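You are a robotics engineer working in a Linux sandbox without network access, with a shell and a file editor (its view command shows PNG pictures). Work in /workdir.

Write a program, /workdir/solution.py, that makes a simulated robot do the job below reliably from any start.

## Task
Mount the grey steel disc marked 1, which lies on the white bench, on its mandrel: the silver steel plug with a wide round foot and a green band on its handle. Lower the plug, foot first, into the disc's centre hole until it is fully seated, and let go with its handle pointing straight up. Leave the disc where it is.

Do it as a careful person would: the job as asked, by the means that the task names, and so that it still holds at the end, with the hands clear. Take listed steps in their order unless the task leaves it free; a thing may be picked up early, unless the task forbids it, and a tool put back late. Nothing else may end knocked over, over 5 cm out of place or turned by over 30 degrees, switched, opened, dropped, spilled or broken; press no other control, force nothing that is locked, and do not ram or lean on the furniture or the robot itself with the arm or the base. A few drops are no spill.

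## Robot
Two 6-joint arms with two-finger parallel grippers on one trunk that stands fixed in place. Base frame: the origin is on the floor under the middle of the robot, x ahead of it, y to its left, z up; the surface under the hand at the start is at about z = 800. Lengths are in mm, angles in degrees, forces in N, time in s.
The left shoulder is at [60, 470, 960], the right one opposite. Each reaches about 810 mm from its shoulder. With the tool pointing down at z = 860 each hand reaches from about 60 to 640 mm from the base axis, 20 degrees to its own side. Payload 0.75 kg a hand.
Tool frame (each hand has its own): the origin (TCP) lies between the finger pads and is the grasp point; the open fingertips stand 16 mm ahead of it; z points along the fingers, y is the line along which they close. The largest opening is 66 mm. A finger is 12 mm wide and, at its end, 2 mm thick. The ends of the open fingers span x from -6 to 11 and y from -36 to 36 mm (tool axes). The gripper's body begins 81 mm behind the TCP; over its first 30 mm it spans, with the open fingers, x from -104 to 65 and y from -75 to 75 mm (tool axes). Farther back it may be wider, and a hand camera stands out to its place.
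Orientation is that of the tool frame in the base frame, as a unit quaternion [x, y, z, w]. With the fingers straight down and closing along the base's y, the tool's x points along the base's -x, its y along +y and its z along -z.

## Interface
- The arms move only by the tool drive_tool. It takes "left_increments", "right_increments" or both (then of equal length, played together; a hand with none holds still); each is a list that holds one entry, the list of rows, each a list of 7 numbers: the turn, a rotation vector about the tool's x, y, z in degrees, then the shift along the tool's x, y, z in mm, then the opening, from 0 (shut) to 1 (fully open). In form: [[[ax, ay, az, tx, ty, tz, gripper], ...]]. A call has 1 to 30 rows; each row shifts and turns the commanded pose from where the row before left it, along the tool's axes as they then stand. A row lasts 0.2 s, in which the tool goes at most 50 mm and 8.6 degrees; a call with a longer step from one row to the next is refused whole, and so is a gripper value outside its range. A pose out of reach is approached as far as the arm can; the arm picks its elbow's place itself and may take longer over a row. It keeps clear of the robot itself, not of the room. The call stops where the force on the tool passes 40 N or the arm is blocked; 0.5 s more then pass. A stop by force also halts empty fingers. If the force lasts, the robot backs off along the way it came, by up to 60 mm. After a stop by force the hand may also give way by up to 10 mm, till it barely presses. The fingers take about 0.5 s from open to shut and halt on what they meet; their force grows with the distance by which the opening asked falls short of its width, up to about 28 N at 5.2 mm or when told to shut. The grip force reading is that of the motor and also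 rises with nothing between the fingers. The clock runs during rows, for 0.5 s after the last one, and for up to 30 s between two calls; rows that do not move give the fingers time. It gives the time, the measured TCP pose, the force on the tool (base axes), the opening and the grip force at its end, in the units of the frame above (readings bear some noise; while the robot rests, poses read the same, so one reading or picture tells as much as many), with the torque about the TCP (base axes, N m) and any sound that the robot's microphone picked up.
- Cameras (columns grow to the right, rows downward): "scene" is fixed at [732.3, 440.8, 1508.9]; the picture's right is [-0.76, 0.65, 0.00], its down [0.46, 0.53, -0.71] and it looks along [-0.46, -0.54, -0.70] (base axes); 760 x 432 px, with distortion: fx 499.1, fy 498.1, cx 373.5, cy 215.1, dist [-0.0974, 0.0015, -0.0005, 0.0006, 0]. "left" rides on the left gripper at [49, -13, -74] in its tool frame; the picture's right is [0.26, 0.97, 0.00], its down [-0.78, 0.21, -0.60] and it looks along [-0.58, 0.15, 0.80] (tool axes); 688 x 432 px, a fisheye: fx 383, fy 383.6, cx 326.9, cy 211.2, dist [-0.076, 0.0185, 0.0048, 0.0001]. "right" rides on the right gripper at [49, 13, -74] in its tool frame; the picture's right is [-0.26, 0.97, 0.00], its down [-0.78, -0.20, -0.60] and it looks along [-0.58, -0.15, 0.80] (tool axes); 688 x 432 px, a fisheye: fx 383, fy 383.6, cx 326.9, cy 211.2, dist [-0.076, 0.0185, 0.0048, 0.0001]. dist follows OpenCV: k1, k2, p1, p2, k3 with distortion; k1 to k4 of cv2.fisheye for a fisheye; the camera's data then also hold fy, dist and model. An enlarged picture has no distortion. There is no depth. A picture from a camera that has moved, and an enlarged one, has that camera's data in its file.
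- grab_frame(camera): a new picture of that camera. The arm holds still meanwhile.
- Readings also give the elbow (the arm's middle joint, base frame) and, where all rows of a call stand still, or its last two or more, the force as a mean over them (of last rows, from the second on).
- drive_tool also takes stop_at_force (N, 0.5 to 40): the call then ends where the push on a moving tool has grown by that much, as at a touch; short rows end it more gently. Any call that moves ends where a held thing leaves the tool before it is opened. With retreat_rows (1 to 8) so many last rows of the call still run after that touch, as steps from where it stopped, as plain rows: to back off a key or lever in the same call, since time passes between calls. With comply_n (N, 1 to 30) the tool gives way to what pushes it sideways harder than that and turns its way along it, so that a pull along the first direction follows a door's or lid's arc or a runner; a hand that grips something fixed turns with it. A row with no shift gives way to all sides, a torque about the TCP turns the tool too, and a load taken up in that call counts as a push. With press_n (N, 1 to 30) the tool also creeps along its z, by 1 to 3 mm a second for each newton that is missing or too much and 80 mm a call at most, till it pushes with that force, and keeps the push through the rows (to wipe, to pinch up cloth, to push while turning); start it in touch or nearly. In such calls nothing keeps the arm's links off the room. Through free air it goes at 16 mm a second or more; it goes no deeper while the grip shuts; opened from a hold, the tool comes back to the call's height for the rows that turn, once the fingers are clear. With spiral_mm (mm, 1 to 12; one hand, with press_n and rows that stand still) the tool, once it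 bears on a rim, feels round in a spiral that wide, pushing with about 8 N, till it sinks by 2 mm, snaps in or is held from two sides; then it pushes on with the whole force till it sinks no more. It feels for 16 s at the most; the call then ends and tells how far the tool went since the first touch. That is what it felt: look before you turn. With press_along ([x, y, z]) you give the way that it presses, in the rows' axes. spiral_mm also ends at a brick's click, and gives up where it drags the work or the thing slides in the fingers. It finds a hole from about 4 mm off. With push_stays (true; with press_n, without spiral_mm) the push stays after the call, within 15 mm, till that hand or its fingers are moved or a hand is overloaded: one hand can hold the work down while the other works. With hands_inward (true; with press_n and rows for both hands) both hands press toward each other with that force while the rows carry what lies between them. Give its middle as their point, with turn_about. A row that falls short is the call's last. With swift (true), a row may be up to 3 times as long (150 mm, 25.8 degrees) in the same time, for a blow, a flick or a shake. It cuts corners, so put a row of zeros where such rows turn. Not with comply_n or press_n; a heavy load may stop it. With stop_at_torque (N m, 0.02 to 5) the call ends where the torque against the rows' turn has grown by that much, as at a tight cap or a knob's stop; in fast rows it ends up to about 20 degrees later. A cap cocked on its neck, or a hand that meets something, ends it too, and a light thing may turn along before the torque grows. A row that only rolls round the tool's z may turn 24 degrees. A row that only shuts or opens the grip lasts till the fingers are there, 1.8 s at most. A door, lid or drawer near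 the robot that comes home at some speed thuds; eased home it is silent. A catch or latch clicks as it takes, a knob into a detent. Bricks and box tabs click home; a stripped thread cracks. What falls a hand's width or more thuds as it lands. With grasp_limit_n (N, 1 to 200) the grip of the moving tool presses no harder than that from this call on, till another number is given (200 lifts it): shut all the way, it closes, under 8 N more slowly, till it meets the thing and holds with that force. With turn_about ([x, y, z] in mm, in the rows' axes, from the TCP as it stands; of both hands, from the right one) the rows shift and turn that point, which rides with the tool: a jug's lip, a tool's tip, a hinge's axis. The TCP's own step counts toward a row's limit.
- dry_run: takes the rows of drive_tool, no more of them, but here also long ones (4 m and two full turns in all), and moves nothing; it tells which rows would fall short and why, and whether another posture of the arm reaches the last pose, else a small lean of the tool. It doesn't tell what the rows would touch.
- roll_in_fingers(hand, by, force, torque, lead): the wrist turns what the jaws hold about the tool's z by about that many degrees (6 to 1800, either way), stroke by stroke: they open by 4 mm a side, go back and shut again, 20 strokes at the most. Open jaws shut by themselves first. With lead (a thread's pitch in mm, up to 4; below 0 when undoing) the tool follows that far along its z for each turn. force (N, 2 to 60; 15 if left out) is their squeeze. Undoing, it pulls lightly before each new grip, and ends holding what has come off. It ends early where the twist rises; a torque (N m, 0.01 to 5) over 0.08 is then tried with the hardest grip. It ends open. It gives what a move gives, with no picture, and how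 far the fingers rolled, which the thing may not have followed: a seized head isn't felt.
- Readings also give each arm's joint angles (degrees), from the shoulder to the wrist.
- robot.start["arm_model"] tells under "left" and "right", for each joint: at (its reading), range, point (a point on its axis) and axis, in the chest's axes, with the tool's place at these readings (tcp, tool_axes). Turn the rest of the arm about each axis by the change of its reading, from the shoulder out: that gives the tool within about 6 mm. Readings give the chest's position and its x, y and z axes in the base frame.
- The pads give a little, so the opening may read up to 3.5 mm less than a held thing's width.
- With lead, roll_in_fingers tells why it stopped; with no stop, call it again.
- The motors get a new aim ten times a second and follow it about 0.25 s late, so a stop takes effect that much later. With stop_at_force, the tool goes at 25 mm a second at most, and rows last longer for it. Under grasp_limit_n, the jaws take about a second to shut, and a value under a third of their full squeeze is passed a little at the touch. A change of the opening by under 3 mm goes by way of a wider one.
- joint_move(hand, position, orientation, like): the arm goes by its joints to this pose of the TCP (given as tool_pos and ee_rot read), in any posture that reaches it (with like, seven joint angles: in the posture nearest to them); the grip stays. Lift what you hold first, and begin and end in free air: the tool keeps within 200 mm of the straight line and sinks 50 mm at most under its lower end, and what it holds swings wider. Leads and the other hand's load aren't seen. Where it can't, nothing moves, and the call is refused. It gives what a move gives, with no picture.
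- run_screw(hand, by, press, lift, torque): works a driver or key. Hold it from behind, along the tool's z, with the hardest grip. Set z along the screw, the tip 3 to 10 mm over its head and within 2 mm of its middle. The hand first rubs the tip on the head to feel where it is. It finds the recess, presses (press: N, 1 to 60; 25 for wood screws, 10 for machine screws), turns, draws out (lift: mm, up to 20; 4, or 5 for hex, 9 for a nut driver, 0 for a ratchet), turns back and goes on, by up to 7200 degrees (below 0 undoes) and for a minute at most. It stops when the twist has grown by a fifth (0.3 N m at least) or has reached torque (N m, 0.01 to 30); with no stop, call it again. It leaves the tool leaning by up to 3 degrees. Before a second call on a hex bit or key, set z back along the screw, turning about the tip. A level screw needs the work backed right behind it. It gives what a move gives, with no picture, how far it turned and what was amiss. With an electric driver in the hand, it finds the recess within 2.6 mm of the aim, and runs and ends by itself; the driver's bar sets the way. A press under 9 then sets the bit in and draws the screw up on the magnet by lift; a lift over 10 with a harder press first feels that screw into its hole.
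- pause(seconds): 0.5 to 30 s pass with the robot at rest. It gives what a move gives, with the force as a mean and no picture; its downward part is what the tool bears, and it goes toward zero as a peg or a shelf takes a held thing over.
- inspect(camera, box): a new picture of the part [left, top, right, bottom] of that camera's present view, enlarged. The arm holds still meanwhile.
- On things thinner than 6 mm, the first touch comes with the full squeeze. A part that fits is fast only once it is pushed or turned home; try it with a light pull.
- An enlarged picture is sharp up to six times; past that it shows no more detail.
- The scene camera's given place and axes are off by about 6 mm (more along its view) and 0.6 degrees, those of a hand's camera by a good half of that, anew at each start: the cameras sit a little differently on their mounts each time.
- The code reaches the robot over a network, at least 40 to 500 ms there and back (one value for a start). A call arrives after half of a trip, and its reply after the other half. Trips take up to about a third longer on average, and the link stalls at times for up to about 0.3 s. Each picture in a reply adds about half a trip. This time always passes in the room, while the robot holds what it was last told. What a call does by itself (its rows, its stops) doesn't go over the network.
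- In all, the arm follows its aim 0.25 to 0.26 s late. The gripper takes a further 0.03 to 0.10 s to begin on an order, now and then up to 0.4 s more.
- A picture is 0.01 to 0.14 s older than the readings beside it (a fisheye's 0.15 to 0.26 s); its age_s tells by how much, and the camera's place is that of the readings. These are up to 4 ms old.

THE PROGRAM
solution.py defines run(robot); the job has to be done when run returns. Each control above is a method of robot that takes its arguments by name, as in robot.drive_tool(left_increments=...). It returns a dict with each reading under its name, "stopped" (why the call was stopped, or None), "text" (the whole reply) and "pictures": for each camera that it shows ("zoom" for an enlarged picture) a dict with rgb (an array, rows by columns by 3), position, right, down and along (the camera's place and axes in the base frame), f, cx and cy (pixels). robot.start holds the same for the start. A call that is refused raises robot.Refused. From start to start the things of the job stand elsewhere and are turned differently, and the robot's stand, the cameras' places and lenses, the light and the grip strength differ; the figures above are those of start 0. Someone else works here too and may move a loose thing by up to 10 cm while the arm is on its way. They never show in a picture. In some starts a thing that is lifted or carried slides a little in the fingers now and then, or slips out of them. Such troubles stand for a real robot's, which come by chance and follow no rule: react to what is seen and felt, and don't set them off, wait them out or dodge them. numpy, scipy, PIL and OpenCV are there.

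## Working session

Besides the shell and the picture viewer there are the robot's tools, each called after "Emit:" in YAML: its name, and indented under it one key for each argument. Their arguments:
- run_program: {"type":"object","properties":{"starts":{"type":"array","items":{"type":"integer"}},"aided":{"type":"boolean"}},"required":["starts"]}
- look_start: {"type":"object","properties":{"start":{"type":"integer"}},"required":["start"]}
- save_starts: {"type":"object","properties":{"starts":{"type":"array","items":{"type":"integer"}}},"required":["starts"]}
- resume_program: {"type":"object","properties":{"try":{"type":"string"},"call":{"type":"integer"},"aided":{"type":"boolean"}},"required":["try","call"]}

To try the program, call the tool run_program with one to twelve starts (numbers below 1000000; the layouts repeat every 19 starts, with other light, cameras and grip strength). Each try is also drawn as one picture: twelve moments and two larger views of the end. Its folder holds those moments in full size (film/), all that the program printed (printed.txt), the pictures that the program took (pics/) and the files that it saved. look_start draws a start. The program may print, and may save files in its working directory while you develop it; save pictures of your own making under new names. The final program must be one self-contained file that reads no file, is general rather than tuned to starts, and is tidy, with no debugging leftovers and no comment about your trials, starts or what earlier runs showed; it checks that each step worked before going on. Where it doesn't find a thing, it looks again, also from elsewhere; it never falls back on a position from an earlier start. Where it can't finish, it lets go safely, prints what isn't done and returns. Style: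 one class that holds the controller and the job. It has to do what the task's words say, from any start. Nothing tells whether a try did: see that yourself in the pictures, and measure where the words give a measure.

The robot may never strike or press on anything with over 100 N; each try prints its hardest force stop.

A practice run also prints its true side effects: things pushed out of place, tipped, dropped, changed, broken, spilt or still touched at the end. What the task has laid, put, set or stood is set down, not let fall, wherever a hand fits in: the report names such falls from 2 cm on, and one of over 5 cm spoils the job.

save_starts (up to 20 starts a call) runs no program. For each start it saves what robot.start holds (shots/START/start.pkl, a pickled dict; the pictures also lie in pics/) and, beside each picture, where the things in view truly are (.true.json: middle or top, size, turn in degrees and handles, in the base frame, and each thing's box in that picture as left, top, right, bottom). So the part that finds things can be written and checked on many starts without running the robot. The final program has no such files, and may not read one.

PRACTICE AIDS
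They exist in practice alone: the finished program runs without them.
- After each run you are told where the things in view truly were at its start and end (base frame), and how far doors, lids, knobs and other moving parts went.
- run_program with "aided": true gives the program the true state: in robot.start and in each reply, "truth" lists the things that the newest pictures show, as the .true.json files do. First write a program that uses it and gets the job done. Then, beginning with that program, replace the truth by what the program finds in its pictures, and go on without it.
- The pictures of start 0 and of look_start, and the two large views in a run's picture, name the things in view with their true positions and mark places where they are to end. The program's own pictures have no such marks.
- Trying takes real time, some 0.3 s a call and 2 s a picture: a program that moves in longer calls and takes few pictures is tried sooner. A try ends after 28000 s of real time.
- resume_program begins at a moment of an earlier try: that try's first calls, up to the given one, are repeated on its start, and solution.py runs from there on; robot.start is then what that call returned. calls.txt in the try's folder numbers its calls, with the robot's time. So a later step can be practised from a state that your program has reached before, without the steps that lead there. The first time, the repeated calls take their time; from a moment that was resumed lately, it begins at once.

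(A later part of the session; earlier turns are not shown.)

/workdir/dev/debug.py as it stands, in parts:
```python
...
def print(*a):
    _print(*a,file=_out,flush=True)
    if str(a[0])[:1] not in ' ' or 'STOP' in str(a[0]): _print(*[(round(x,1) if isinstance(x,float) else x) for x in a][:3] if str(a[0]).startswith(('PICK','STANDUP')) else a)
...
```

Emit:
run_program:
  starts: [0,4,5,6,10,15]
  aided: true

```text
start 0: the program ran to its end; ended at 104 s after 56 calls; force stops 0; side effects: none; picture: runs/013_start0/film.png
truly, at the start (base frame, mm): bore plug middle [528.0, -78.0, 857.0], turned -118.0 degrees; bore of disc one top [467.0, 187.0, 800.0], turned 102.0 degrees; steel disc middle [467.0, 187.0, 809.0], turned 135.0 degrees
truly, at the end (base frame, mm): bore plug middle [467.0, 187.0, 857.0], turned -79.0 degrees; bore of disc one top [467.0, 187.0, 800.0], turned 102.0 degrees; steel disc middle [467.0, 187.0, 809.0], turned 135.0 degrees; lot card middle [330.0, -680.0, 800.0]; ink pad middle [450.0, -690.0, 808.0], turned 0.0 degrees; demagnetiser switch middle [559.0, -661.0, 839.0], turned to 8.0 degrees (shut 8.0, open -8.0)
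truly, parts that move: demagnetiser switch turns from 8 (shut) to -8 (open) degrees: 8 at the start, 8 to 8 on the way, 8 at the end
PICK right 25
HANDOVER
PICK left 23.7
SEAT
The foot is 0.6 mm above the bottom, 0.6 mm off centre, leaning 0.4 degrees.
Done: the plug is seated in the disc marked 1.

start 4: the program ran to its end; ended at 135 s after 77 calls; force stops 0; side effects: none; picture: runs/013_start4/film.png
truly, at the start (base frame, mm): bore plug middle [445.0, -142.0, 857.0], turned 140.0 degrees; bore of disc one top [521.0, 309.0, 800.0], turned -5.0 degrees; steel disc middle [521.0, 309.0, 809.0], turned 29.0 degrees
truly, at the end (base frame, mm): bore plug middle [521.0, 309.0, 857.0], turned -164.0 degrees; bore of disc one top [521.0, 309.0, 800.0], turned -5.0 degrees; steel disc middle [521.0, 309.0, 809.0], turned 28.0 degrees; lot card middle [330.0, -630.0, 800.0]; ink pad middle [450.0, -640.0, 808.0], turned 0.0 degrees
truly, parts that move: demagnetiser switch turns from 8 (shut) to -8 (open) degrees: 8 at the start, 8 to 8 on the way, 8 at the end
PICK right 34.9
HANDOVER
Trouble: the plug has slid in the fingers.
PICK right 34.9
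HANDOVER
PICK left 20.0
SEAT
The foot is 0.5 mm above the bottom, 0.4 mm off centre, leaning 0.3 degrees.
Done: the plug is seated in the disc marked 1.

start 5: the program ran to its end; ended at 114 s after 57 calls; force stops 0; side effects: none; picture: runs/013_start5/film.png
truly, at the start (base frame, mm): bore plug middle [595.0, -98.0, 857.0], turned 98.0 degrees; bore of disc one top [461.0, 95.0, 800.0], turned 108.0 degrees; lot card middle [380.0, -680.0, 800.0]; lot card middle [380.0, -840.0, 801.0]; steel disc middle [461.0, 95.0, 809.0], turned 142.0 degrees; rubber stamp middle [480.0, -850.0, 837.0], turned -90.0 degrees; ink pad middle [500.0, -690.0, 808.0], turned 0.0 degrees; demagnetiser switch middle [610.0, -661.0, 839.0], turned to 8.0 degrees (shut 8.0, open -8.0); demagnetiser start key middle [609.0, -814.0, 840.0], slid to -0.0 (shut 0.0, open 4.0); lot letter wheel middle [554.0, -1050.0, 926.0], turned to -60.0 degrees (shut -60.0, open 60.0); press ram middle [582.0, -1050.0, 956.0], slid to 0.0 (shut 0.0, open 45.0)
truly, at the end (base frame, mm): bore plug middle [461.0, 95.0, 857.0], turned 131.0 degrees; bore of disc one top [461.0, 95.0, 800.0], turned 108.0 degrees; lot card middle [380.0, -680.0, 800.0]; steel disc middle [461.0, 95.0, 809.0], turned 142.0 degrees
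truly, parts that move: demagnetiser switch turns from 8 (shut) to -8 (open) degrees: 8 at the start, 8 to 8 on the way, 8 at the end; demagnetiser start key slides from 0 (shut) to 4 (open) mm: -0 at the start, -0 to -0 on the way, -0 at the end; lot letter wheel turns from -60 (shut) to 60 (open) degrees: -60 at the start, -60 to -60 on the way, -60 at the end; press ram slides from 0 (shut) to 45 (open) mm: 0 at the start, 0 to 0 on the way, 0 at the end
PICK right 40
HANDOVER
PICK left 41.8
SEAT
The foot is 0.6 mm above the bottom, 0.6 mm off centre, leaning 0.4 degrees.
Done: the plug is seated in the disc marked 1.

start 6: the program ran to its end; ended at 89 s after 64 calls; force stops 0; side effects: none; picture: runs/013_start6/film.png
truly, at the start (base frame, mm): bore plug middle [581.0, 5.0, 857.0], turned -21.0 degrees; bore of disc one top [394.0, 197.0, 800.0], turned 103.0 degrees; steel disc middle [394.0, 197.0, 809.0], turned 136.0 degrees
truly, at the end (base frame, mm): bore plug middle [394.0, 197.0, 857.0], turned -28.0 degrees; bore of disc one top [394.0, 197.0, 800.0], turned 103.0 degrees; steel disc middle [394.0, 197.0, 809.0], turned 136.0 degrees; lot card middle [330.0, -630.0, 800.0]; ink pad middle [450.0, -640.0, 808.0], turned 0.0 degrees; demagnetiser switch middle [560.0, -611.0, 839.0], turned to 8.0 degrees (shut 8.0, open -8.0)
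truly, parts that move: demagnetiser switch turns from 8 (shut) to -8 (open) degrees: 8 at the start, 8 to 8 on the way, 8 at the end
PICK left 60
HANDOVER
PICK left 24.9
SEAT
The foot is 0.8 mm above the bottom, 1.0 mm off centre, leaning 0.4 degrees.
Done: the plug is seated in the disc marked 1.

start 10: the program ran to its end; ended at 117 s after 73 calls; force stops 0; side effects: none; picture: runs/013_start10/film.png
truly, at the start (base frame, mm): bore plug middle [479.0, -217.0, 857.0], turned -111.0 degrees; bore of disc one top [509.0, 85.0, 800.0], turned -75.0 degrees; steel disc middle [509.0, 85.0, 809.0], turned -42.0 degrees
truly, at the end (base frame, mm): bore plug middle [509.0, 85.0, 857.0], turned -73.0 degrees; bore of disc one top [509.0, 85.0, 800.0], turned -75.0 degrees; lot card middle [330.0, -680.0, 800.0]; ink pad middle [450.0, -690.0, 808.0], turned 0.0 degrees; demagnetiser switch middle [560.0, -661.0, 839.0], turned to 8.0 degrees (shut 8.0, open -8.0); steel disc middle [509.0, 85.0, 809.0], turned -42.0 degrees
truly, parts that move: demagnetiser switch turns from 8 (shut) to -8 (open) degrees: 8 at the start, 8 to 8 on the way, 8 at the end
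PICK right 31.0
HANDOVER
PICK left 42.0
SEAT
The foot is 0.4 mm above the bottom, 0.5 mm off centre, leaning 0.3 degrees.
Done: the plug is seated in the disc marked 1.

start 15: the program ran to its end; ended at 97 s after 57 calls; force stops 0; side effects: none; picture: runs/013_start15/film.png
truly, at the start (base frame, mm): bore plug middle [581.0, 50.0, 857.0], turned -100.0 degrees; bore of disc one top [465.0, 289.0, 800.0], turned -19.0 degrees; lot card middle [380.0, -630.0, 800.0]; ink pad middle [500.0, -640.0, 808.0], turned 0.0 degrees; steel disc middle [465.0, 289.0, 809.0], turned 14.0 degrees; lot card middle [380.0, -790.0, 801.0]; rubber stamp middle [480.0, -800.0, 837.0], turned -90.0 degrees; demagnetiser switch middle [610.0, -611.0, 839.0], turned to 8.0 degrees (shut 8.0, open -8.0); demagnetiser start key middle [609.0, -764.0, 840.0], slid to -0.0 (shut 0.0, open 4.0); demagnetiser middle [725.0, -696.0, 845.0], turned -90.0 degrees; lot letter wheel middle [554.0, -1000.0, 926.0], turned to -60.0 degrees (shut -60.0, open 60.0); press ram middle [582.0, -1000.0, 956.0], slid to 0.0 (shut 0.0, open 45.0)
truly, at the end (base frame, mm): bore plug middle [465.0, 289.0, 857.0], turned -83.0 degrees; bore of disc one top [465.0, 289.0, 800.0], turned -19.0 degrees; steel disc middle [465.0, 289.0, 809.0], turned 14.0 degrees; lot card middle [380.0, -630.0, 800.0]; ink pad middle [500.0, -640.0, 808.0], turned 0.0 degrees; demagnetiser switch middle [610.0, -611.0, 839.0], turned to 8.0 degrees (shut 8.0, open -8.0)
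truly, parts that move: demagnetiser switch turns from 8 (shut) to -8 (open) degrees: 8 at the start, 8 to 8 on the way, 8 at the end; demagnetiser start key slides from 0 (shut) to 4 (open) mm: -0 at the start, -0 to -0 on the way, -0 at the end; lot letter wheel turns from -60 (shut) to 60 (open) degrees: -60 at the start, -60 to -60 on the way, -60 at the end; press ram slides from 0 (shut) to 45 (open) mm: 0 at the start, 0 to 0 on the way, 0 at the end
PICK left 45
HANDOVER
PICK left 21.8
SEAT
The foot is 0.4 mm above the bottom, 0.5 mm off centre, leaning 0.4 degrees.
Done: the plug is seated in the disc marked 1.
```

```bash
cd /workdir && cat > dev/brief.py <<'E'
import sys,re,numpy as np
for run in sys.argv[1:]:
    L=open(f'/workdir/runs/{run}/dbg.txt').read().splitlines()
    F=[(np.linalg.norm(eval(m.group(1))),l.split()[0]) for l in L for m in [re.search(r'F(\[[^\]]*\])',l)] if m]
    print('==',run,'maxF',[(round(a),b) for a,b in sorted(F)[-3:]])
    s=''
    for l in L:
        if l.startswith('      REL'): s+=' '+re.sub(r'\s+',' ',l[9:]).replace('[ ','[').replace('] [','|')
        elif ' mv ' in l: s+=' T' if l.endswith('T') else ' .'
        elif ' grip ' in l: s+=' G'+l.split()[3]
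        elif l[:1]!=' ': s+='\n  '+l[:40]
    print(s)
E
python3 dev/brief.py 013_start0 013_start4 013_start5 013_start6 013_start10 013_start15; grep -A12 "^SEAT" runs/013_start5/dbg.txt | grep -v "^   plug" | cut -c1-200;  grep -A12 "^SEAT" runs/013_start10/dbg.txt | grep -v "^   plug" | cut -c1-200
```

```text
== 013_start0 maxF [(22, 'c20'), (23, 'c22'), (25, 'c37')]
 . .
  PICK right 25 (50.0,) (array([526.9, -80 . . . G0.0
  HANDOVER T T T T G1.0 .
  PICK left 23.732360424546325 (62.0,) (ar . . . . G0.0
  SEAT . . .  [-2. -7.1 32.9|-0.3 -0.3] .  [-2. 2.1 22.4|0. -0.] .  [1.1 1.5 23.2|0.3 -0.2] T  [-1.1 0.3 9.4|-0.4 0. ] T  [-0.8 0.2 0.6|-0.4 0.1] G1.0 . .  [-0.5 0.2 0.6|0.3 -0.2]
  The foot is 0.6 mm above the bottom, 0.6 .
  Done: the plug is seated in the disc mar
== 013_start4 maxF [(24, 'c64'), (24, 'c65'), (26, 'c57')]
 . .
  PICK right 34.89337987488385 (62.0,) (ar . . . G0.0
  HANDOVER . . . T G1.0 .
  Trouble: the plug has slid in the finger .
  PICK right 34.89337987488385 (62.0,) (ar . . . . G0.0
  HANDOVER . . . T G1.0 .
  PICK left 20.0 (62.0,) (array([357.2,  2 . . . . G0.0
  SEAT . . . .  [10.5 -3. 25. |0.5 0.5] . .  [-0. -0. 23.9|-0.1 0.1] T  [-0.4 0.3 8.2|0. 0.] T  [-0.4 0.2 0.7|0.1 -0. ] G1.0 . .  [-0.4 0.1 0.5|0.2 -0.2]
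  The foot is 0.5 mm above the bottom, 0.4 .
  Done: the plug is seated in the disc mar
== 013_start5 maxF [(24, 'c47'), (25, 'c39'), (25, 'c18')]
 . .
  PICK right 40 (50.0,) (array([ 603.4, -1 . . . G0.0
  HANDOVER T T T T G1.0 .
  PICK left 41.80177724844725 (62.0,) (arr . . . . G0.0
  SEAT . .  [-2.9 -13.3 33.5|-0.2 0.1] . .  [-1. -0.5 22.8|-0.1 0.1] T  [-1.1 -0.5 18.1|1.1 -0.8] .  [-1.2 0.2 22.4|0.1 0.4] T  [-1.1 -0.2 9.4|-0.2 -0.2] T  [-1.1 -0.2 0.6|-0. -0.1] G1.0 . .  [-0.5 0.3 0.6|0.3 -0.2]
  The foot is 0.6 mm above the bottom, 0.6 .
  Done: the plug is seated in the disc mar
== 013_start6 maxF [(34, 'c51'), (35, 'c50'), (39, 'c49')]
 . .
  PICK left 60 (50.0,) (array([585. ,   1. . . . . . G0.0
  HANDOVER T T T T G1.0 .
  PICK left 24.938365053675714 (62.0,) (ar . . . G0.0
  SEAT . . .  [4.4 -7.8 30.9|0.1 -0.4] . .  [-1. 0.9 22. |-0. -0.1] T  [0.1 0.6 17.7|1. -1.5] . . .  [0.4 0.1 12.4|-2. 2.7] T  [-0.2 0.2 1.6|0.3 -0.8] T  [0.1 0.2 0.7|0.5 -0.4] G1.0 . .  [-0.9 0.4 0.8|0.4 -0.2]
  The foot is 0.8 mm above the bottom, 1.0 .
  Done: the plug is seated in the disc mar
== 013_start10 maxF [(25, 'c56'), (25, 'c67'), (26, 'c47')]
 . .
  PICK right 30.97293926702043 (62.0,) (ar . . . G0.0
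  HANDOVER . . . T G1.0 .
  PICK left 42.0 (62.0,) (array([353.5,  1 . . . . G0.0
  SEAT . . . .  [5.9 0.1 31.7|0.1 0.4] .  [-0.6 1.4 23.8|-0. 0.1] T  [-0.2 0.7 18.3|1.2 -1.6] . .  [0.3 -0. 24.2|0.1 0.5] T  [1.3 0.7 19.6|1.1 -2. ] .  [0.3 1.2 24.3|0.5 0.1] T  [0. 1.1 18.4|1.4 -2.3] . .  [-0.8 1.6 23.8|1.1 -1. ] .  [1.1 1.4 23.7|-0.2 -0.1] T  [0.4 0.6 18.6|1.3 -1.2] .  [-0.7 -0.1 23.4|0.1 -0.2] T  [-1.4 1. 9.1|-0.1 0.4] T  [-2. 1.6 0.8|0.4 -0.4] G1.0 . .  [-0.4 0.3 0.4|0.3 -0.2]
  The foot is 0.4 mm above the bottom, 0.5 .
  Done: the plug is seated in the disc mar
== 013_start15 maxF [(23, 'c20'), (24, 'c34'), (26, 'c18')]
 . .
  PICK left 45 (50.0,) (array([581.3,  50. . . . G0.0
  HANDOVER T T T G1.0 .
  PICK left 21.819279722168087 (62.0,) (ar . . . G0.0
  SEAT . . .  [0.7 3.4 30.6|0.1 0.1] . .  [-0.4 0. 22.6|0.1 -0.2] T  [-0.3 0.3 17.5|0.4 -0.1] .  [-0.9 1.4 22.6|0.5 -0.2] T  [-0.4 0.3 10. |0.2 -0.1] T  [-0.3 0.3 0.7|-0.1 -0.1] G1.0 . .  [-0.5 0.2 0.4|0.3 -0.2]
  The foot is 0.4 mm above the bottom, 0.5 .
  Done: the plug is seated in the disc mar
SEAT
 c37 t=75.7 mv l [390.4 -18.  893. ] d=31 err [0.5 0.  3.2] [-0.  -0.1 -0.1] lead [-0.  -4.1 -1.   0.2 -0.7 -0.3] q3,5=89,21 F[-0.5, -0.3, -17.9] w20.2 
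      hold [41.5  0.3 45.3] [-37.8  -0.4]
 c39 t=80.5 mv l [470.2  84.6 892.4] d=130 err [1.4 0.5 2.3] [-0.2 -0.1  0.5] lead [-0.1 -3.9 -0.3  0.3 -0.6 -0.3] q3,5=97,18 F[16.0, -14.4, -12.1] w20.2 
      hold [42.1 -0.  45. ] [-37.8  -0.3]
      hold [42.2  0.1 44.8] [-37.9  -0.3]
   disc v17_c41.jpg [(array([472.5,  99.3, 799.7]), array([0.3, 0.1]), '93/0.93')] 
      REL [ -2.9 -13.3  33.5] [-0.2  0.1]
 c42 t=84.7 mv l [474.2  98.7 884.5] d=17 err [ 0.5 -0.8  2.5] [-0.2 -0.2  0.9] lead [-0.1 -2.4 -0.1 -0.4 -0.7  0.2] q3,5=99,16 F[8.2, -9.9, -4.7] w20.2 
 c43 t=86.2 mv l [474.2  98.7 884.5] d=3 err [-0.8 -0.5  0.5] [-0.1  0.   0.9] lead [-0.  -1.1 -0.3 -0.7 -0.6  0.8] q3,5=99,16 F[2.6, -3.2, 1.2] w20.2 
SEAT
 c35 t=60.0 mv l [354.7   6.4 892.4] d=31 err [ 1.1 -0.2  3.9] [-0.3 -0.2 -0.2] lead [-0.1 -3.8 -1.1  0.6 -0.5 -0.3] q3,5=101,15 F[0.8, 0.6, -18.4] w23.6 
 c36 t=61.4 mv l [354.7   6.4 892.4] d=4 err [-0.5 -0.2  1.3] [-0.3  0.  -0.7] lead [ 0.1 -1.  -0.5 -1.  -0.4  1. ] q3,5=101,15 F[-1.4, 1.7, -1.3] w23.6 
      hold [42.4  4.9 44.8] [-38.3  -0. ]
 c38 t=65.1 mv l [433.4  44.4 892.7] d=88 err [-1.   1.1 -0.7] [ 0.2 -0.1 -0.3] lead [-0.  -1.  -1.5 -0.8 -0.3  1. ] q3,5=97,17 F[-11.4, 13.3, -4.4] w23.6 
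      hold [42.   5.1 44.4] [-38.1  -0.2]
 c40 t=68.8 mv l [512.8  82.8 892.1] d=89 err [-0.5 -0.9 -0.2] [-0.  -0.1  0.4] lead [-0.1 -1.2 -1.4  0.1 -0.2  0.3] q3,5=88,21 F[-17.2, 13.3, -5.7] w23.6 
      hold [41.8  5.3 44.7] [-38.1  -0.2]
      hold [41.5  5.4 44.8] [-38.1  -0.2]
```

Emit:
run_program:
  starts: [3,7,8,9,11,12,13,14,16,17,18]
  aided: true

```text
start 3: the program ran to its end; ended at 89 s after 58 calls; force stops 0; side effects: none; picture: runs/014_start3/film.png
truly, at the start (base frame, mm): bore plug middle [452.0, -60.0, 857.0], turned -46.0 degrees; bore of disc one top [423.0, 244.0, 800.0], turned -162.0 degrees; steel disc middle [423.0, 244.0, 809.0], turned -129.0 degrees
truly, at the end (base frame, mm): bore plug middle [423.0, 244.0, 857.0], turned -21.0 degrees; bore of disc one top [423.0, 244.0, 800.0], turned -162.0 degrees; steel disc middle [423.0, 244.0, 809.0], turned -129.0 degrees; lot card middle [380.0, -630.0, 800.0]; ink pad middle [500.0, -640.0, 808.0], turned 0.0 degrees
truly, parts that move: demagnetiser switch turns from 8 (shut) to -8 (open) degrees: 8 at the start, 8 to 8 on the way, 8 at the end
PICK right 25
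HANDOVER
PICK left 25.0
SEAT
The foot is 0.3 mm above the bottom, 0.4 mm off centre, leaning 0.3 degrees.
Done: the plug is seated in the disc marked 1.

start 7: the program ran to its end; ended at 101 s after 63 calls; force stops 0; side effects: none; picture: runs/014_start7/film.png
truly, at the start (base frame, mm): bore plug middle [577.0, -106.0, 857.0], turned -52.0 degrees; bore of disc one top [395.0, 137.0, 800.0], turned -46.0 degrees; steel disc middle [395.0, 137.0, 809.0], turned -13.0 degrees; lot card middle [330.0, -680.0, 800.0]; lot card middle [330.0, -840.0, 801.0]; rubber stamp middle [430.0, -850.0, 837.0], turned -90.0 degrees; ink pad middle [450.0, -690.0, 808.0], turned 0.0 degrees; demagnetiser switch middle [559.0, -661.0, 839.0], turned to 8.0 degrees (shut 8.0, open -8.0); demagnetiser start key middle [559.0, -814.0, 840.0], slid to -0.0 (shut 0.0, open 4.0); lot letter wheel middle [503.0, -1050.0, 926.0], turned to -60.0 degrees (shut -60.0, open 60.0); press ram middle [532.0, -1050.0, 956.0], slid to 0.0 (shut 0.0, open 45.0); demagnetiser middle [675.0, -746.0, 845.0], turned -90.0 degrees
truly, at the end (base frame, mm): bore plug middle [395.0, 137.0, 857.0], turned -10.0 degrees; bore of disc one top [395.0, 137.0, 800.0], turned -46.0 degrees; steel disc middle [395.0, 137.0, 809.0], turned -13.0 degrees; lot card middle [330.0, -680.0, 800.0]; ink pad middle [450.0, -690.0, 808.0], turned 0.0 degrees
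truly, parts that move: demagnetiser switch turns from 8 (shut) to -8 (open) degrees: 8 at the start, 8 to 8 on the way, 8 at the end; demagnetiser start key slides from 0 (shut) to 4 (open) mm: -0 at the start, -0 to -0 on the way, -0 at the end; lot letter wheel turns from -60 (shut) to 60 (open) degrees: -60 at the start, -60 to -60 on the way, -60 at the end; press ram slides from 0 (shut) to 45 (open) mm: 0 at the start, 0 to 0 on the way, 0 at the end
PICK right 35
HANDOVER
PICK left 20.7
SEAT
The foot is -2.3 mm above the bottom, 0.5 mm off centre, leaning 2.1 degrees.
Done: the plug is seated in the disc marked 1.

start 8: the program ran to its end; ended at 123 s after 75 calls; force stops 0; side effects: none; picture: runs/014_start8/film.png
truly, at the start (base frame, mm): bore plug middle [411.0, -5.0, 857.0], turned -50.0 degrees; bore of disc one top [422.0, 164.0, 800.0], turned 41.0 degrees; steel disc middle [422.0, 164.0, 809.0], turned 74.0 degrees
truly, at the end (base frame, mm): bore plug middle [422.0, 164.0, 857.0], turned -30.0 degrees; bore of disc one top [422.0, 164.0, 800.0], turned 41.0 degrees; steel disc middle [422.0, 164.0, 809.0], turned 74.0 degrees; lot card middle [330.0, -630.0, 800.0]; ink pad middle [450.0, -640.0, 808.0], turned 0.0 degrees; demagnetiser switch middle [560.0, -611.0, 839.0], turned to 8.0 degrees (shut 8.0, open -8.0)
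truly, parts that move: demagnetiser switch turns from 8 (shut) to -8 (open) degrees: 8 at the start, 8 to 8 on the way, 8 at the end
PICK right 36.9
HANDOVER
PICK left 22.8
SEAT
The foot is 0.7 mm above the bottom, 0.9 mm off centre, leaning 0.4 degrees.
Done: the plug is seated in the disc marked 1.

start 9: the program ran to its end; ended at 184 s after 114 calls; force stops 0; side effects: none; picture: runs/014_start9/film.png
truly, at the start (base frame, mm): bore plug middle [501.0, -97.0, 857.0], turned 123.0 degrees; bore of disc one top [529.0, 136.0, 800.0], turned 45.0 degrees; steel disc middle [529.0, 136.0, 809.0], turned 78.0 degrees
truly, at the end (base frame, mm): bore plug middle [529.0, 136.0, 857.0], turned 155.0 degrees; bore of disc one top [529.0, 136.0, 800.0], turned 45.0 degrees; lot card middle [380.0, -630.0, 800.0]; ink pad middle [500.0, -640.0, 808.0], turned 0.0 degrees; steel disc middle [529.0, 136.0, 809.0], turned 78.0 degrees; demagnetiser switch middle [610.0, -611.0, 839.0], turned to 8.0 degrees (shut 8.0, open -8.0)
truly, parts that move: demagnetiser switch turns from 8 (shut) to -8 (open) degrees: 8 at the start, 8 to 8 on the way, 8 at the end
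PICK right 25
HANDOVER
PICK left 38.9
SEAT
The foot is 13.1 mm above the bottom, 1.6 mm off centre, leaning 4.7 degrees.
PICK left 38.4
SEAT
The foot is 12.8 mm above the bottom, 1.4 mm off centre, leaning 4.3 degrees.
PICK left 37.7
SEAT
The foot is 12.6 mm above the bottom, 1.4 mm off centre, leaning 4.0 degrees.
PICK left 37.5
SEAT
The foot is 12.2 mm above the bottom, 1.2 mm off centre, leaning 3.2 degrees.
PICK left 37.3
SEAT
The foot is 0.3 mm above the bottom, 0.4 mm off centre, leaning 0.5 degrees.
Done: the plug is seated in the disc marked 1.

start 11: the program ran to its end; ended at 95 s after 56 calls; force stops 0; side effects: none; picture: runs/014_start11/film.png
truly, at the start (base frame, mm): bore plug middle [560.0, -102.0, 857.0], turned 103.0 degrees; bore of disc one top [497.0, 179.0, 800.0], turned -103.0 degrees; rubber stamp middle [430.0, -750.0, 837.0], turned -90.0 degrees; lot card middle [330.0, -740.0, 801.0]; lot card middle [330.0, -580.0, 800.0]; ink pad middle [450.0, -590.0, 808.0], turned 0.0 degrees; lot letter wheel middle [503.0, -950.0, 926.0], turned to -60.0 degrees (shut -60.0, open 60.0); press ram middle [532.0, -950.0, 956.0], slid to 0.0 (shut 0.0, open 45.0); demagnetiser start key middle [559.0, -714.0, 840.0], slid to -0.0 (shut 0.0, open 4.0); steel disc middle [497.0, 179.0, 809.0], turned -70.0 degrees; press lever middle [533.0, -1008.0, 1189.0], turned to -0.0 degrees (shut 0.0, open 100.0); demagnetiser middle [675.0, -646.0, 845.0], turned -90.0 degrees
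truly, at the end (base frame, mm): bore plug middle [497.0, 179.0, 857.0], turned 141.0 degrees; bore of disc one top [497.0, 179.0, 800.0], turned -103.0 degrees; lot card middle [330.0, -580.0, 800.0]; ink pad middle [450.0, -590.0, 808.0], turned 0.0 degrees; steel disc middle [497.0, 179.0, 809.0], turned -70.0 degrees; demagnetiser switch middle [559.0, -561.0, 839.0], turned to 8.0 degrees (shut 8.0, open -8.0); lot card middle [330.0, -740.0, 801.0]
truly, parts that move: lot letter wheel turns from -60 (shut) to 60 (open) degrees: -60 at the start, -60 to -60 on the way, -60 at the end; press ram slides from 0 (shut) to 45 (open) mm: 0 at the start, 0 to 0 on the way, 0 at the end; demagnetiser start key slides from 0 (shut) to 4 (open) mm: -0 at the start, -0 to -0 on the way, -0 at the end; press lever turns from 0 (shut) to 100 (open) degrees: -0 at the start, -0 to -0 on the way, -0 at the end; demagnetiser switch turns from 8 (shut) to -8 (open) degrees: 8 at the start, 8 to 8 on the way, 8 at the end
PICK right 30
HANDOVER
PICK left 22.4
SEAT
The foot is 0.7 mm above the bottom, 0.6 mm off centre, leaning 0.4 degrees.
Done: the plug is seated in the disc marked 1.

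start 12: the program ran to its end; ended at 103 s after 68 calls; force stops 0; side effects: none; picture: runs/014_start12/film.png
truly, at the start (base frame, mm): bore plug middle [360.0, -47.0, 857.0], turned 15.0 degrees; bore of disc one top [414.0, 180.0, 800.0], turned 45.0 degrees; steel disc middle [414.0, 180.0, 809.0], turned 78.0 degrees
truly, at the end (base frame, mm): bore plug middle [414.0, 180.0, 857.0], turned 48.0 degrees; bore of disc one top [414.0, 180.0, 800.0], turned 45.0 degrees; steel disc middle [414.0, 180.0, 809.0], turned 78.0 degrees; lot card middle [330.0, -680.0, 800.0]; ink pad middle [450.0, -690.0, 808.0], turned 0.0 degrees; demagnetiser switch middle [560.0, -661.0, 839.0], turned to 8.0 degrees (shut 8.0, open -8.0)
truly, parts that move: demagnetiser switch turns from 8 (shut) to -8 (open) degrees: 8 at the start, 8 to 8 on the way, 8 at the end
PICK right 30.9
HANDOVER
PICK left 22.1
SEAT
Trouble: the plug has slid in the fingers.
PICK left 25.1
SEAT
The foot is -3.0 mm above the bottom, 0.4 mm off centre, leaning 2.7 degrees.
Done: the plug is seated in the disc marked 1.

start 13: the program ran to its end; ended at 99 s after 66 calls; force stops 1, the hardest at 40 N; side effects: none; picture: runs/014_start13/film.png
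truly, at the start (base frame, mm): bore plug middle [420.0, -52.0, 857.0], turned -102.0 degrees; bore of disc one top [427.0, 159.0, 800.0], turned 84.0 degrees; steel disc middle [427.0, 159.0, 809.0], turned 117.0 degrees
truly, at the end (base frame, mm): bore plug middle [427.0, 159.0, 857.0], turned -76.0 degrees; bore of disc one top [427.0, 159.0, 800.0], turned 84.0 degrees; steel disc middle [427.0, 159.0, 809.0], turned 117.0 degrees; lot card middle [330.0, -680.0, 800.0]; ink pad middle [450.0, -690.0, 808.0], turned 0.0 degrees; demagnetiser switch middle [559.0, -661.0, 839.0], turned to 8.0 degrees (shut 8.0, open -8.0)
truly, parts that move: demagnetiser switch turns from 8 (shut) to -8 (open) degrees: 8 at the start, 8 to 8 on the way, 8 at the end
PICK right 29.6
HANDOVER
PICK left 20.7
SEAT
   STOP drive_tool stopped in row 5 (left hand): the force on the tool passed its limit at 40 N (the readings [[-0.5, 1.2, -1.8], [5.2, 2.3, 4.0]] bore=[349.0, -2.0, 868.0]/2 stee=[427.0, 159.0, 809.0]/0
Trouble: stopped in row 5 (left hand): the force on the tool passed its limit at 40 N (the readings are from after the stop); the commanded pose is now the measured one.
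SEAT
The foot is 0.5 mm above the bottom, 0.5 mm off centre, leaning 0.4 degrees.
Done: the plug is seated in the disc marked 1.

start 14: the program ran to its end; ended at 170 s after 126 calls; force stops 0; side effects: none; picture: runs/014_start14/film.png
truly, at the start (base frame, mm): bore plug middle [517.0, -186.0, 857.0], turned -102.0 degrees; bore of disc one top [442.0, 212.0, 800.0], turned 136.0 degrees; lot card middle [380.0, -790.0, 801.0]; lot card middle [380.0, -630.0, 800.0]; rubber stamp middle [480.0, -800.0, 837.0], turned -90.0 degrees; steel disc middle [442.0, 212.0, 809.0], turned 169.0 degrees; ink pad middle [500.0, -640.0, 808.0], turned 0.0 degrees; lot letter wheel middle [554.0, -1000.0, 926.0], turned to -60.0 degrees (shut -60.0, open 60.0); demagnetiser start key middle [609.0, -764.0, 840.0], slid to -0.0 (shut 0.0, open 4.0); press ram middle [582.0, -1000.0, 956.0], slid to 0.0 (shut 0.0, open 45.0); demagnetiser switch middle [610.0, -611.0, 839.0], turned to 8.0 degrees (shut 8.0, open -8.0)
truly, at the end (base frame, mm): bore plug middle [442.0, 212.0, 857.0], turned -58.0 degrees; bore of disc one top [442.0, 212.0, 800.0], turned 136.0 degrees; steel disc middle [442.0, 212.0, 809.0], turned 169.0 degrees; lot card middle [380.0, -630.0, 800.0]; ink pad middle [500.0, -640.0, 808.0], turned 0.0 degrees; demagnetiser switch middle [610.0, -611.0, 839.0], turned to 8.0 degrees (shut 8.0, open -8.0)
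truly, parts that move: lot letter wheel turns from -60 (shut) to 60 (open) degrees: -60 at the start, -60 to -60 on the way, -60 at the end; demagnetiser start key slides from 0 (shut) to 4 (open) mm: -0 at the start, -0 to -0 on the way, -0 at the end; press ram slides from 0 (shut) to 45 (open) mm: 0 at the start, 0 to 0 on the way, 0 at the end; demagnetiser switch turns from 8 (shut) to -8 (open) degrees: 8 at the start, 8 to 8 on the way, 8 at the end
PICK right 20
HANDOVER
PICK left 22.9
SEAT
The foot is 15.6 mm above the bottom, 1.9 mm off centre, leaning 8.3 degrees.
PICK left 20.0
SEAT
The foot is 11.3 mm above the bottom, 0.6 mm off centre, leaning 3.2 degrees.
PICK left 20.0
SEAT
The foot is 10.9 mm above the bottom, 0.6 mm off centre, leaning 2.6 degrees.
PICK left 20.0
SEAT
The foot is 0.5 mm above the bottom, 0.3 mm off centre, leaning 0.2 degrees.
Done: the plug is seated in the disc marked 1.

start 16: the program ran to its end; ended at 85 s after 53 calls; force stops 0; side effects: none; picture: runs/014_start16/film.png
truly, at the start (base frame, mm): bore plug middle [530.0, -115.0, 857.0], turned -106.0 degrees; bore of disc one top [523.0, 125.0, 800.0], turned -53.0 degrees; steel disc middle [523.0, 125.0, 809.0], turned -19.0 degrees
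truly, at the end (base frame, mm): bore plug middle [523.0, 125.0, 857.0], turned -67.0 degrees; bore of disc one top [523.0, 125.0, 800.0], turned -53.0 degrees; lot card middle [330.0, -630.0, 800.0]; ink pad middle [450.0, -640.0, 808.0], turned 0.0 degrees; demagnetiser switch middle [559.0, -611.0, 839.0], turned to 8.0 degrees (shut 8.0, open -8.0); steel disc middle [523.0, 125.0, 809.0], turned -19.0 degrees
truly, parts that move: demagnetiser switch turns from 8 (shut) to -8 (open) degrees: 8 at the start, 8 to 8 on the way, 8 at the end
PICK right 20
HANDOVER
PICK left 42.0
SEAT
The foot is 0.6 mm above the bottom, 0.5 mm off centre, leaning 0.4 degrees.
Done: the plug is seated in the disc marked 1.

start 17: the program ran to its end; ended at 132 s after 70 calls; force stops 0; side effects: none; picture: runs/014_start17/film.png
truly, at the start (base frame, mm): bore plug middle [486.0, -51.0, 857.0], turned 73.0 degrees; bore of disc one top [382.0, 134.0, 800.0], turned 116.0 degrees; lot card middle [330.0, -680.0, 800.0]; ink pad middle [450.0, -690.0, 808.0], turned 0.0 degrees; lot card middle [330.0, -840.0, 801.0]; rubber stamp middle [430.0, -850.0, 837.0], turned -90.0 degrees; steel disc middle [382.0, 134.0, 809.0], turned 149.0 degrees; demagnetiser switch middle [559.0, -661.0, 839.0], turned to 8.0 degrees (shut 8.0, open -8.0); demagnetiser start key middle [559.0, -814.0, 840.0], slid to -0.0 (shut 0.0, open 4.0); demagnetiser middle [675.0, -746.0, 845.0], turned -90.0 degrees; press ram middle [532.0, -1050.0, 956.0], slid to 0.0 (shut 0.0, open 45.0)
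truly, at the end (base frame, mm): bore plug middle [382.0, 134.0, 857.0], turned 100.0 degrees; bore of disc one top [382.0, 134.0, 800.0], turned 116.0 degrees; steel disc middle [382.0, 134.0, 809.0], turned 149.0 degrees; lot card middle [330.0, -680.0, 800.0]; ink pad middle [450.0, -690.0, 808.0], turned 0.0 degrees
truly, parts that move: demagnetiser switch turns from 8 (shut) to -8 (open) degrees: 8 at the start, 8 to 8 on the way, 8 at the end; demagnetiser start key slides from 0 (shut) to 4 (open) mm: -0 at the start, -0 to -0 on the way, -0 at the end; press ram slides from 0 (shut) to 45 (open) mm: 0 at the start, 0 to 0 on the way, 0 at the end
PICK right 25
HANDOVER
PICK left 31.4
SEAT
Trouble: the plug has slid in the fingers.
PICK left 31.6
SEAT
The foot is -2.5 mm above the bottom, 0.5 mm off centre, leaning 2.3 degrees.
Done: the plug is seated in the disc marked 1.

start 18: the program ran to its end; ended at 106 s after 74 calls; force stops 0; side effects: none; picture: runs/014_start18/film.png
truly, at the start (base frame, mm): bore plug middle [543.0, -42.0, 857.0], turned 165.0 degrees; bore of disc one top [460.0, 173.0, 800.0], turned 44.0 degrees; steel disc middle [460.0, 173.0, 809.0], turned 77.0 degrees
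truly, at the end (base frame, mm): bore plug middle [460.0, 173.0, 857.0], turned -161.0 degrees; bore of disc one top [460.0, 173.0, 800.0], turned 44.0 degrees; lot card middle [280.0, -580.0, 800.0]; demagnetiser switch middle [509.0, -561.0, 839.0], turned to 8.0 degrees (shut 8.0, open -8.0); ink pad middle [400.0, -590.0, 808.0], turned 0.0 degrees; steel disc middle [460.0, 173.0, 809.0], turned 77.0 degrees; lot card middle [280.0, -740.0, 801.0]; rubber stamp middle [380.0, -750.0, 837.0], turned -90.0 degrees
truly, parts that move: demagnetiser switch turns from 8 (shut) to -8 (open) degrees: 8 at the start, 8 to 8 on the way, 8 at the end; demagnetiser start key slides from 0 (shut) to 4 (open) mm: -0 at the start, -0 to -0 on the way, -0 at the end
PICK right 35
HANDOVER
PICK left 23.0
SEAT
Trouble: the plug has slid in the fingers.
PICK left 24.8
SEAT
The foot is 0.5 mm above the bottom, 0.4 mm off centre, leaning 0.3 degrees.
Done: the plug is seated in the disc marked 1.
```

```bash
cd /workdir && cp -r dev dev_v3 && python3 dev/brief.py 014_start{3,7,8,9,11,12,13,14,16,17,18} | grep -v "^  PICK\|^  Done\|^ \. \.$\|HANDOVER\|The foot" | cut -c1-900
```

```text
== 014_start3 maxF [(20, 'c42'), (21, 'c21'), (23, 'c23')]
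  SEAT . . . .  [6.8 -10.4 32.8|-0.2 -0.4] . .  [-1.3 0.1 23.8|-0.1 0.1] T  [-0.4 -0.2 12.2|-0.2 -0.4] T  [-0.2 -0.3 2.4|-0.3 -0. ] T  [-0.2 -0.4 0.7|0.8 -0.8] G1.0 . .  [-0.4 0.1 0.3|0.2 -0.2]
== 014_start7 maxF [(23, 'c20'), (23, 'c45'), (24, 'c43')]
  SEAT . . .  [-6.7 35.3 31.5|-0.1 -0. ] . .  [3.8 0.8 30.9|-0.3 0. ] .  [-1. 1.1 23.3|-0.1 -0.2] T  [-0.2 0.2 9.4|-0.4 0.1] T  [-0.1 0.1 0.8|-0.1 0.1] G1.0 . .  [0.4 -0.4 -2.3|1.7 -1.4]
== 014_start8 maxF [(32, 'c65'), (33, 'c63'), (40, 'c64')]
  SEAT . . .  [-3.4 -9.8 33. |-0. -0.2] . .  [-0. 1. 23.3|0. -0.1] T  [2. 0.3 18.7|-0.9 -0.4] . .  [1.5 0.1 22.7|-1.2 1. ] .  [-0.4 0.1 22.9|-0.3 0.1] T  [-0. 0.2 17.9|1.4 -1. ] .  [0.3 -0.4 23.9|-0.1 0.4] T  [0.2 0.3 17.6|0.5 -0.4] .  [0.9 -0.7 23. |0. -0.1] T  [-0. 0.3 17.1|0.1 0.1] . . .  [0.1 0.1 11.5|-1.2 1.8] T  [-0.1 0.3 0.7|0.4 -0.3] G1.0 . .  [-0.7 0.5 0.7|0.3 -0.2]
== 014_start9 maxF [(26, 'c42'), (26, 'c102'), (28, 'c88')]
  SEAT . . .  [10.8 12.2 26.2|0.1 -0. ] .  [-1.5 0.2 23.4|0.3 0. ] T  [-0.8 1.1 13.8|1.7 -1.7] T  [-0.8 1.2 12.7|3. -3.] G1.0 . .  [-1.4 0.9 13.1|3.5 -3.2]
  SEAT  [-0.5 0.4 12.4|3.3 -2.8] T  [-0.4 0.3 12.2|3. -2.8] G1.0 . .  [-1.2 0.7 12.8|3.4 -2.7]
  SEAT  [-0.4 0.4 12.3|2.9 -3.2] T  [-0.3 0.1 12.1|3.3 -1.8] G1.0 . .  [-1.2 0.6 12.6|3.6 -1.8]
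  SEAT  [-0.4 0. 12. |3.6 -1.5] T  [-0.2 0. 11.9|2.5 -2. ] G1.0 . .  [-1. 0.6 12.2|2.6 -1.8]
  SEAT  [-0. 0. 11.8|2. -2.7] T  [0.1 -0.2 6.7|0.2 0.6] T  [0.3 0.1 1.6|-0.2 0.2] T  [0.2 -0. 0.7|0.2 -0.3] G1.0 . .  [-0.4 0.2 0.3|0.4 -0.3]
== 014_start11 maxF [(21, 'c22'), (26, 'c37'), (26, 'c18')]
  SEAT . . . .  [2.7 5.1 32.7|0.1 0.1] . .  [-1.6 0.8 23.4|0.1 -0. ] T  [-0.2 0.1 10. |-0.1 0.2] T  [-0.1 0.2 0.8|-0. 0.1] G1.0 . .  [-0.5 0.3 0.7|0.3 -0.3]
== 014_start12 maxF [(19, 'c46'), (22, 'c53'), (23, 'c51')]
  SEAT . . . T G1.0 .
  Trouble: the plug has slid in the finger
  SEAT . . .  [-0.8 4.8 29.5|0.2 -0. ] .  [-0.3 1.1 24.1|-0.1 -0. ] T  [0. 0.6 8.5|-0.4 0.6] T  [0.1 0.6 0.7|0. 0.2] G1.0 . .  [0.3 -0.2 -3. |2.1 -1.6]
== 014_start13 maxF [(30, 'c37'), (31, 'c34'), (35, 'c33')]
  SEAT . .
  Trouble: stopped in row 5 (left hand): t
  SEAT . . .  [2. 2.9 29.2|0.1 -0. ] . . .  [-1. 0.5 22.3|-0.1 -0. ] T  [0. 0.4 17.8|1. -0.7] .  [0.6 -0.5 23.4|0. -0.] T  [0.7 0.1 18.4|0.9 -1.1] .  [0.4 0.4 22.1|0.1 -0.1] T  [0. 0.2 9.1|0. -0.2] T  [0.1 0.2 0.7|0.2 0. ] G1.0 . .  [-0.5 0.2 0.5|0.4 -0.2]
== 014_start14 maxF [(24, 'c41'), (26, 'c24'), (26, 'c39')]
  SEAT . . .  [-17.1 6.4 33.2|-0.3 0.1] . .  [-0.5 0. 23.9|-0.2 0.1] T  [-2.8 1.5 17. |5.6 -3.1] . .  [-1.5 1. 23.4|-0.5 0.9] T  [-0.1 0.7 19. |3. -2.] . .  [-0.1 2.6 23.7|-1.3 -0.9] . .  [0. 0.3 22.8|-0.2 -0.1] T  [0.1 0.8 18.6|2. -1.6] .  [-0.8 1.3 23. |0.5 -0.3] T  [-0.8 1.1 12.7|1.6 -1.4] T  [-0.8 1.1 11.7|3.2 -1.3] G1.0 . .  [1.2 -1.4 15.7|7.7 -3. ]
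  SEAT  [-0.4 0.3 11.8|3. -1.3] T  [-0.3 0.3 11.4|2.4 -1.3] G1.0 . .  [-0.6 0.2 11.3|2.8 -1.5]
  SEAT  [-0.3 0.1 11.4|2.6 -1.1] T  [-0.2 0.1 11.1|1.8 -1.3] G1.0 . .  [-0.5 0.3 10.9|2.1 -1.5]
  SEAT  [-0.3 -0. 10.6|2.2 0.3] T  [0.1 0.1 4. |-1.2 0.1] T  [-0.2 0.1 0.9|0.2 -0.5] G1.0 . .  [-0.3 0.1 0.5|0.1 -0.1]
== 014_start16 maxF [(19, 'c35'), (19, 'c39'), (21, 'c18')]
  SEAT . . .  [10.6 7.6 33.3|-0.1 0.4] .  [-1.6 1.9 22.6|-0.2 -0. ] T  [-0.2 0.6 8.5|0.3 0.4] T  [0.3 0.3 0.6|-0.1 0. ] G1.0 . .  [-0.4 0.3 0.6|0.3 -0.2]
== 014_start17 maxF [(23, 'c55'), (23, 'c18'), (23, 'c53')]
  SEAT . . . T G1.0 .
  Trouble: the plug has slid in the finger
  SEAT . . .  [7.2 4.4 31.7|0.2 -0.1] .  [-1.6 1.6 22.3|-0.1 0.1] T  [0.1 0.5 8.7|-0. 0.] T  [0.2 0.3 0.7|0.1 -0. ] G1.0 . .  [0.4 -0.3 -2.5|1.7 -1.6]
== 014_start18 maxF [(23, 'c22'), (25, 'c56'), (26, 'c20')]
  SEAT . . . T G1.0 .
  Trouble: the plug has slid in the finger
  SEAT . . .  [-8.8 -4.1 27.8|-0.1 0.4] . .  [-0.8 0.6 22.8|0.1 0. ] T  [-0.4 0.1 9.4|0. -0.1] T  [-0.4 0. 0.7|-0.1 -0.2] G1.0 . .  [-0.4 0.2 0.5|0.2 -0.3]
```

```bash
cd /workdir && grep -B12 -A8 "STOP" runs/014_start13/dbg.txt | cut -c1-210; echo; grep " c4[5-9] \| c5[0-3] \|REL" runs/013_start6/dbg.txt | cut -c1-200
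```

```text
PICK left 20.67697958854195 (62.0,) (array([349.4,  11.4, 798.3]), array([-0., -0.,  1.]))
 c25 t=37.8 mv r [ 299.9 -390.  1069.9] d=420 err [ 1.5 -0.4  0.1] [-0.2  0.   0.1] lead [-0.1 -1.3  0.3  0.   0.  -0.1] q3,5=109,92 F[9.3, 6.2, 4.7] w66.1 
 c26 t=40.9 mv l [291.7 102.8 980. ] d=302 err [ 0.8 -0.5  1.6] [ 0.  -0.1 -0.1] lead [ 0.1 -0.2 -0.5  0.  -0.4 -0.2] q3,5=104,52 F[-3.4, 8.2, -0.3] w66.0 
   plug v09_c27.jpg (array([356. ,  -6. , 795.7]), array([-0. , -0.6]), '150/0.81') bore=[348.0, -7.0, 857.0]/0 stee=[427.0, 159.0, 809.0]/0 cpu 0.2 
 c28 t=43.9 mv l [340.   17.8 941.5] d=106 err [ 0.1 -1.3 -0.3] [-0.2 -0.   0.2] lead [ 0.1 -0.4 -0.6 -0.1  0.3 -0. ] q3,5=83,53 F[-9.6, 15.6, -2.6] w66.0 
   plug v10_c29.jpg (array([352.3,  -9.4, 799.1]), array([-0.1,  0.2]), '151/0.83') bore=[348.0, -7.0, 857.0]/0 stee=[427.0, 159.0, 809.0]/0 cpu 0.3 
 c30 t=47.4 mv l [352.1  -9.  862. ] d=85 err [-0.4  1.1 -1.2] [ 0.2 -0.   0.1] lead [ 0.1 -0.3 -0.8  0.2 -0.1 -0.4] q3,5=81,44 F[-8.2, 15.7, 2.2] w66.0 
   plug v11_c31.jpg (array([350.3,  -9.2, 799.9]), array([-0. ,  0.1]), '159/0.92') bore=[348.0, -7.0, 857.0]/0 stee=[427.0, 159.0, 809.0]/0 cpu 0.3 
 c32 grip left 0.0 23.4 33.1 [351.2 -10.2 861.4] twist [ 0.2 -0.1 -0.1] 4.4
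SEAT
 c33 t=52.3 mv l [351.2 -10.2 892.4] d=31 err [ -2.5   3.9 -24.1] [ 2.   1.2 -0. ] lead [-0.1 -6.6 -1.4 -0.   0.1  0. ] q3,5=79,49 F[11.4, -19.7, -26.4] w23.4 
 c34 t=54.6 mv l [351.2 -10.2 892.4] d=25 err [ -1.6   3.5 -20.8] [ 2.1  1.1 -0.1] lead [-0.  -6.4 -1.   0.2 -0.4 -0. ] q3,5=78,49 F[9.3, -14.3, -25.6] w23.4 
   STOP drive_tool stopped in row 5 (left hand): the force on the tool passed its limit at 40 N (the readings [[-0.5, 1.2, -1.8], [5.2, 2.3, 4.0]] bore=[349.0, -2.0, 868.0]/2 stee=[427.0, 159.0, 809.0]/0
Trouble: stopped in row 5 (left hand): the force on the tool passed its limit at 40 N (the readings are from after the stop); the commanded pose is now the measured one.
SEAT
 c37 t=59.2 mv l [348.4  -5.1 892.4] d=20 err [0.  0.1 1.5] [ 0.  -0.  -0.1] lead [-0.  -4.2 -0.1 -0.1 -0.6  0.1] q3,5=80,48 F[14.6, -23.7, -10.6] w23.4 
   plug v12_c38.jpg (array([351. ,  -2.4, 832.4]), array([-0.2,  0. ]), '135/0.92') bore=[348.0, 0.0, 890.0]/0 stee=[427.0, 159.0, 809.0]/0 cpu 0.1 
      hold [22.4  3.3 57.3] [-20.    0.1]
 c39 t=62.7 mv l [389.5  75.3 892.5] d=90 err [-0.6  0.1  0.5] [0.  0.1 0. ] lead [-0.2 -3.8 -0.2  0.  -0.5 -0.3] q3,5=93,43 F[14.5, -18.0, -10.7] w23.3 
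   plug v13_c40.jpg (array([390.7,  78.5, 830.3]), array([ 0.2, -0. ]), '130/0.88') bore=[388.0, 80.0, 888.0]/0 stee=[427.0, 159.0, 809.0]/0 cpu 0.1 
      hold [23.   3.4 58.4] [-20.1   0.2]

      REL [ 4.4 -7.8 30.9] [ 0.1 -0.4]
 c45 t=65.0 mv l [394.2 203.3 886.8] d=2 err [-0.6 -0.  -1.3] [ 0.   0.  -0.2] lead [ 0.1 -1.9 -1.4  0.  -0.1  0.1] q3,5=117,31 F[-4.8, 6.2, -12.1] w23.3 
      REL [-1.   0.9 22. ] [-0.  -0.1]
 c47 t=67.9 mv l [394.1 202.9 872.4] d=13 err [ 1.5 -1.1  8.9] [-0.7 -0.9 -0.6] lead [-0.   0.5 -0.3 -0.1 -0.5  0.3] q3,5=117,29 F[-3.9, 1.8, 14.8] w23.3 T
      REL [ 0.1  0.6 17.7] [ 1.  -1.5]
 c49 t=69.5 mv l [393.9 203.3 886.8] d=6 err [ -1.9   0.8 -11.7] [0.7 1.  0.2] lead [-0.2 -4.5 -0.5  0.2  0.1 -0.7] q3,5=119,26 F[20.6, -19.0, -26.7] w23.3 
 c50 t=70.8 mv l [393.9 203.3 886.8] d=12 err [ -2.3   1.  -11.3] [0.6 1.3 0.2] lead [-0.  -4.4 -1.4 -0.5  0.1  0.1] q3,5=119,27 F[8.8, -8.8, -32.5] w23.3 
 c51 t=72.2 mv l [393.9 203.3 886.8] d=12 err [ -2.5   1.6 -10.7] [0.9 1.2 0.3] lead [-0.  -4.3 -1.5  0.2 -0.2 -0.4] q3,5=119,27 F[8.3, -6.0, -32.1] w23.3 
      REL [ 0.4  0.1 12.4] [-2.   2.7]
      REL [-0.2  0.2  1.6] [ 0.3 -0.8]
      REL [0.1 0.2 0.7] [ 0.5 -0.4]
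      REL [-0.9  0.4  0.8] [ 0.4 -0.2]
```

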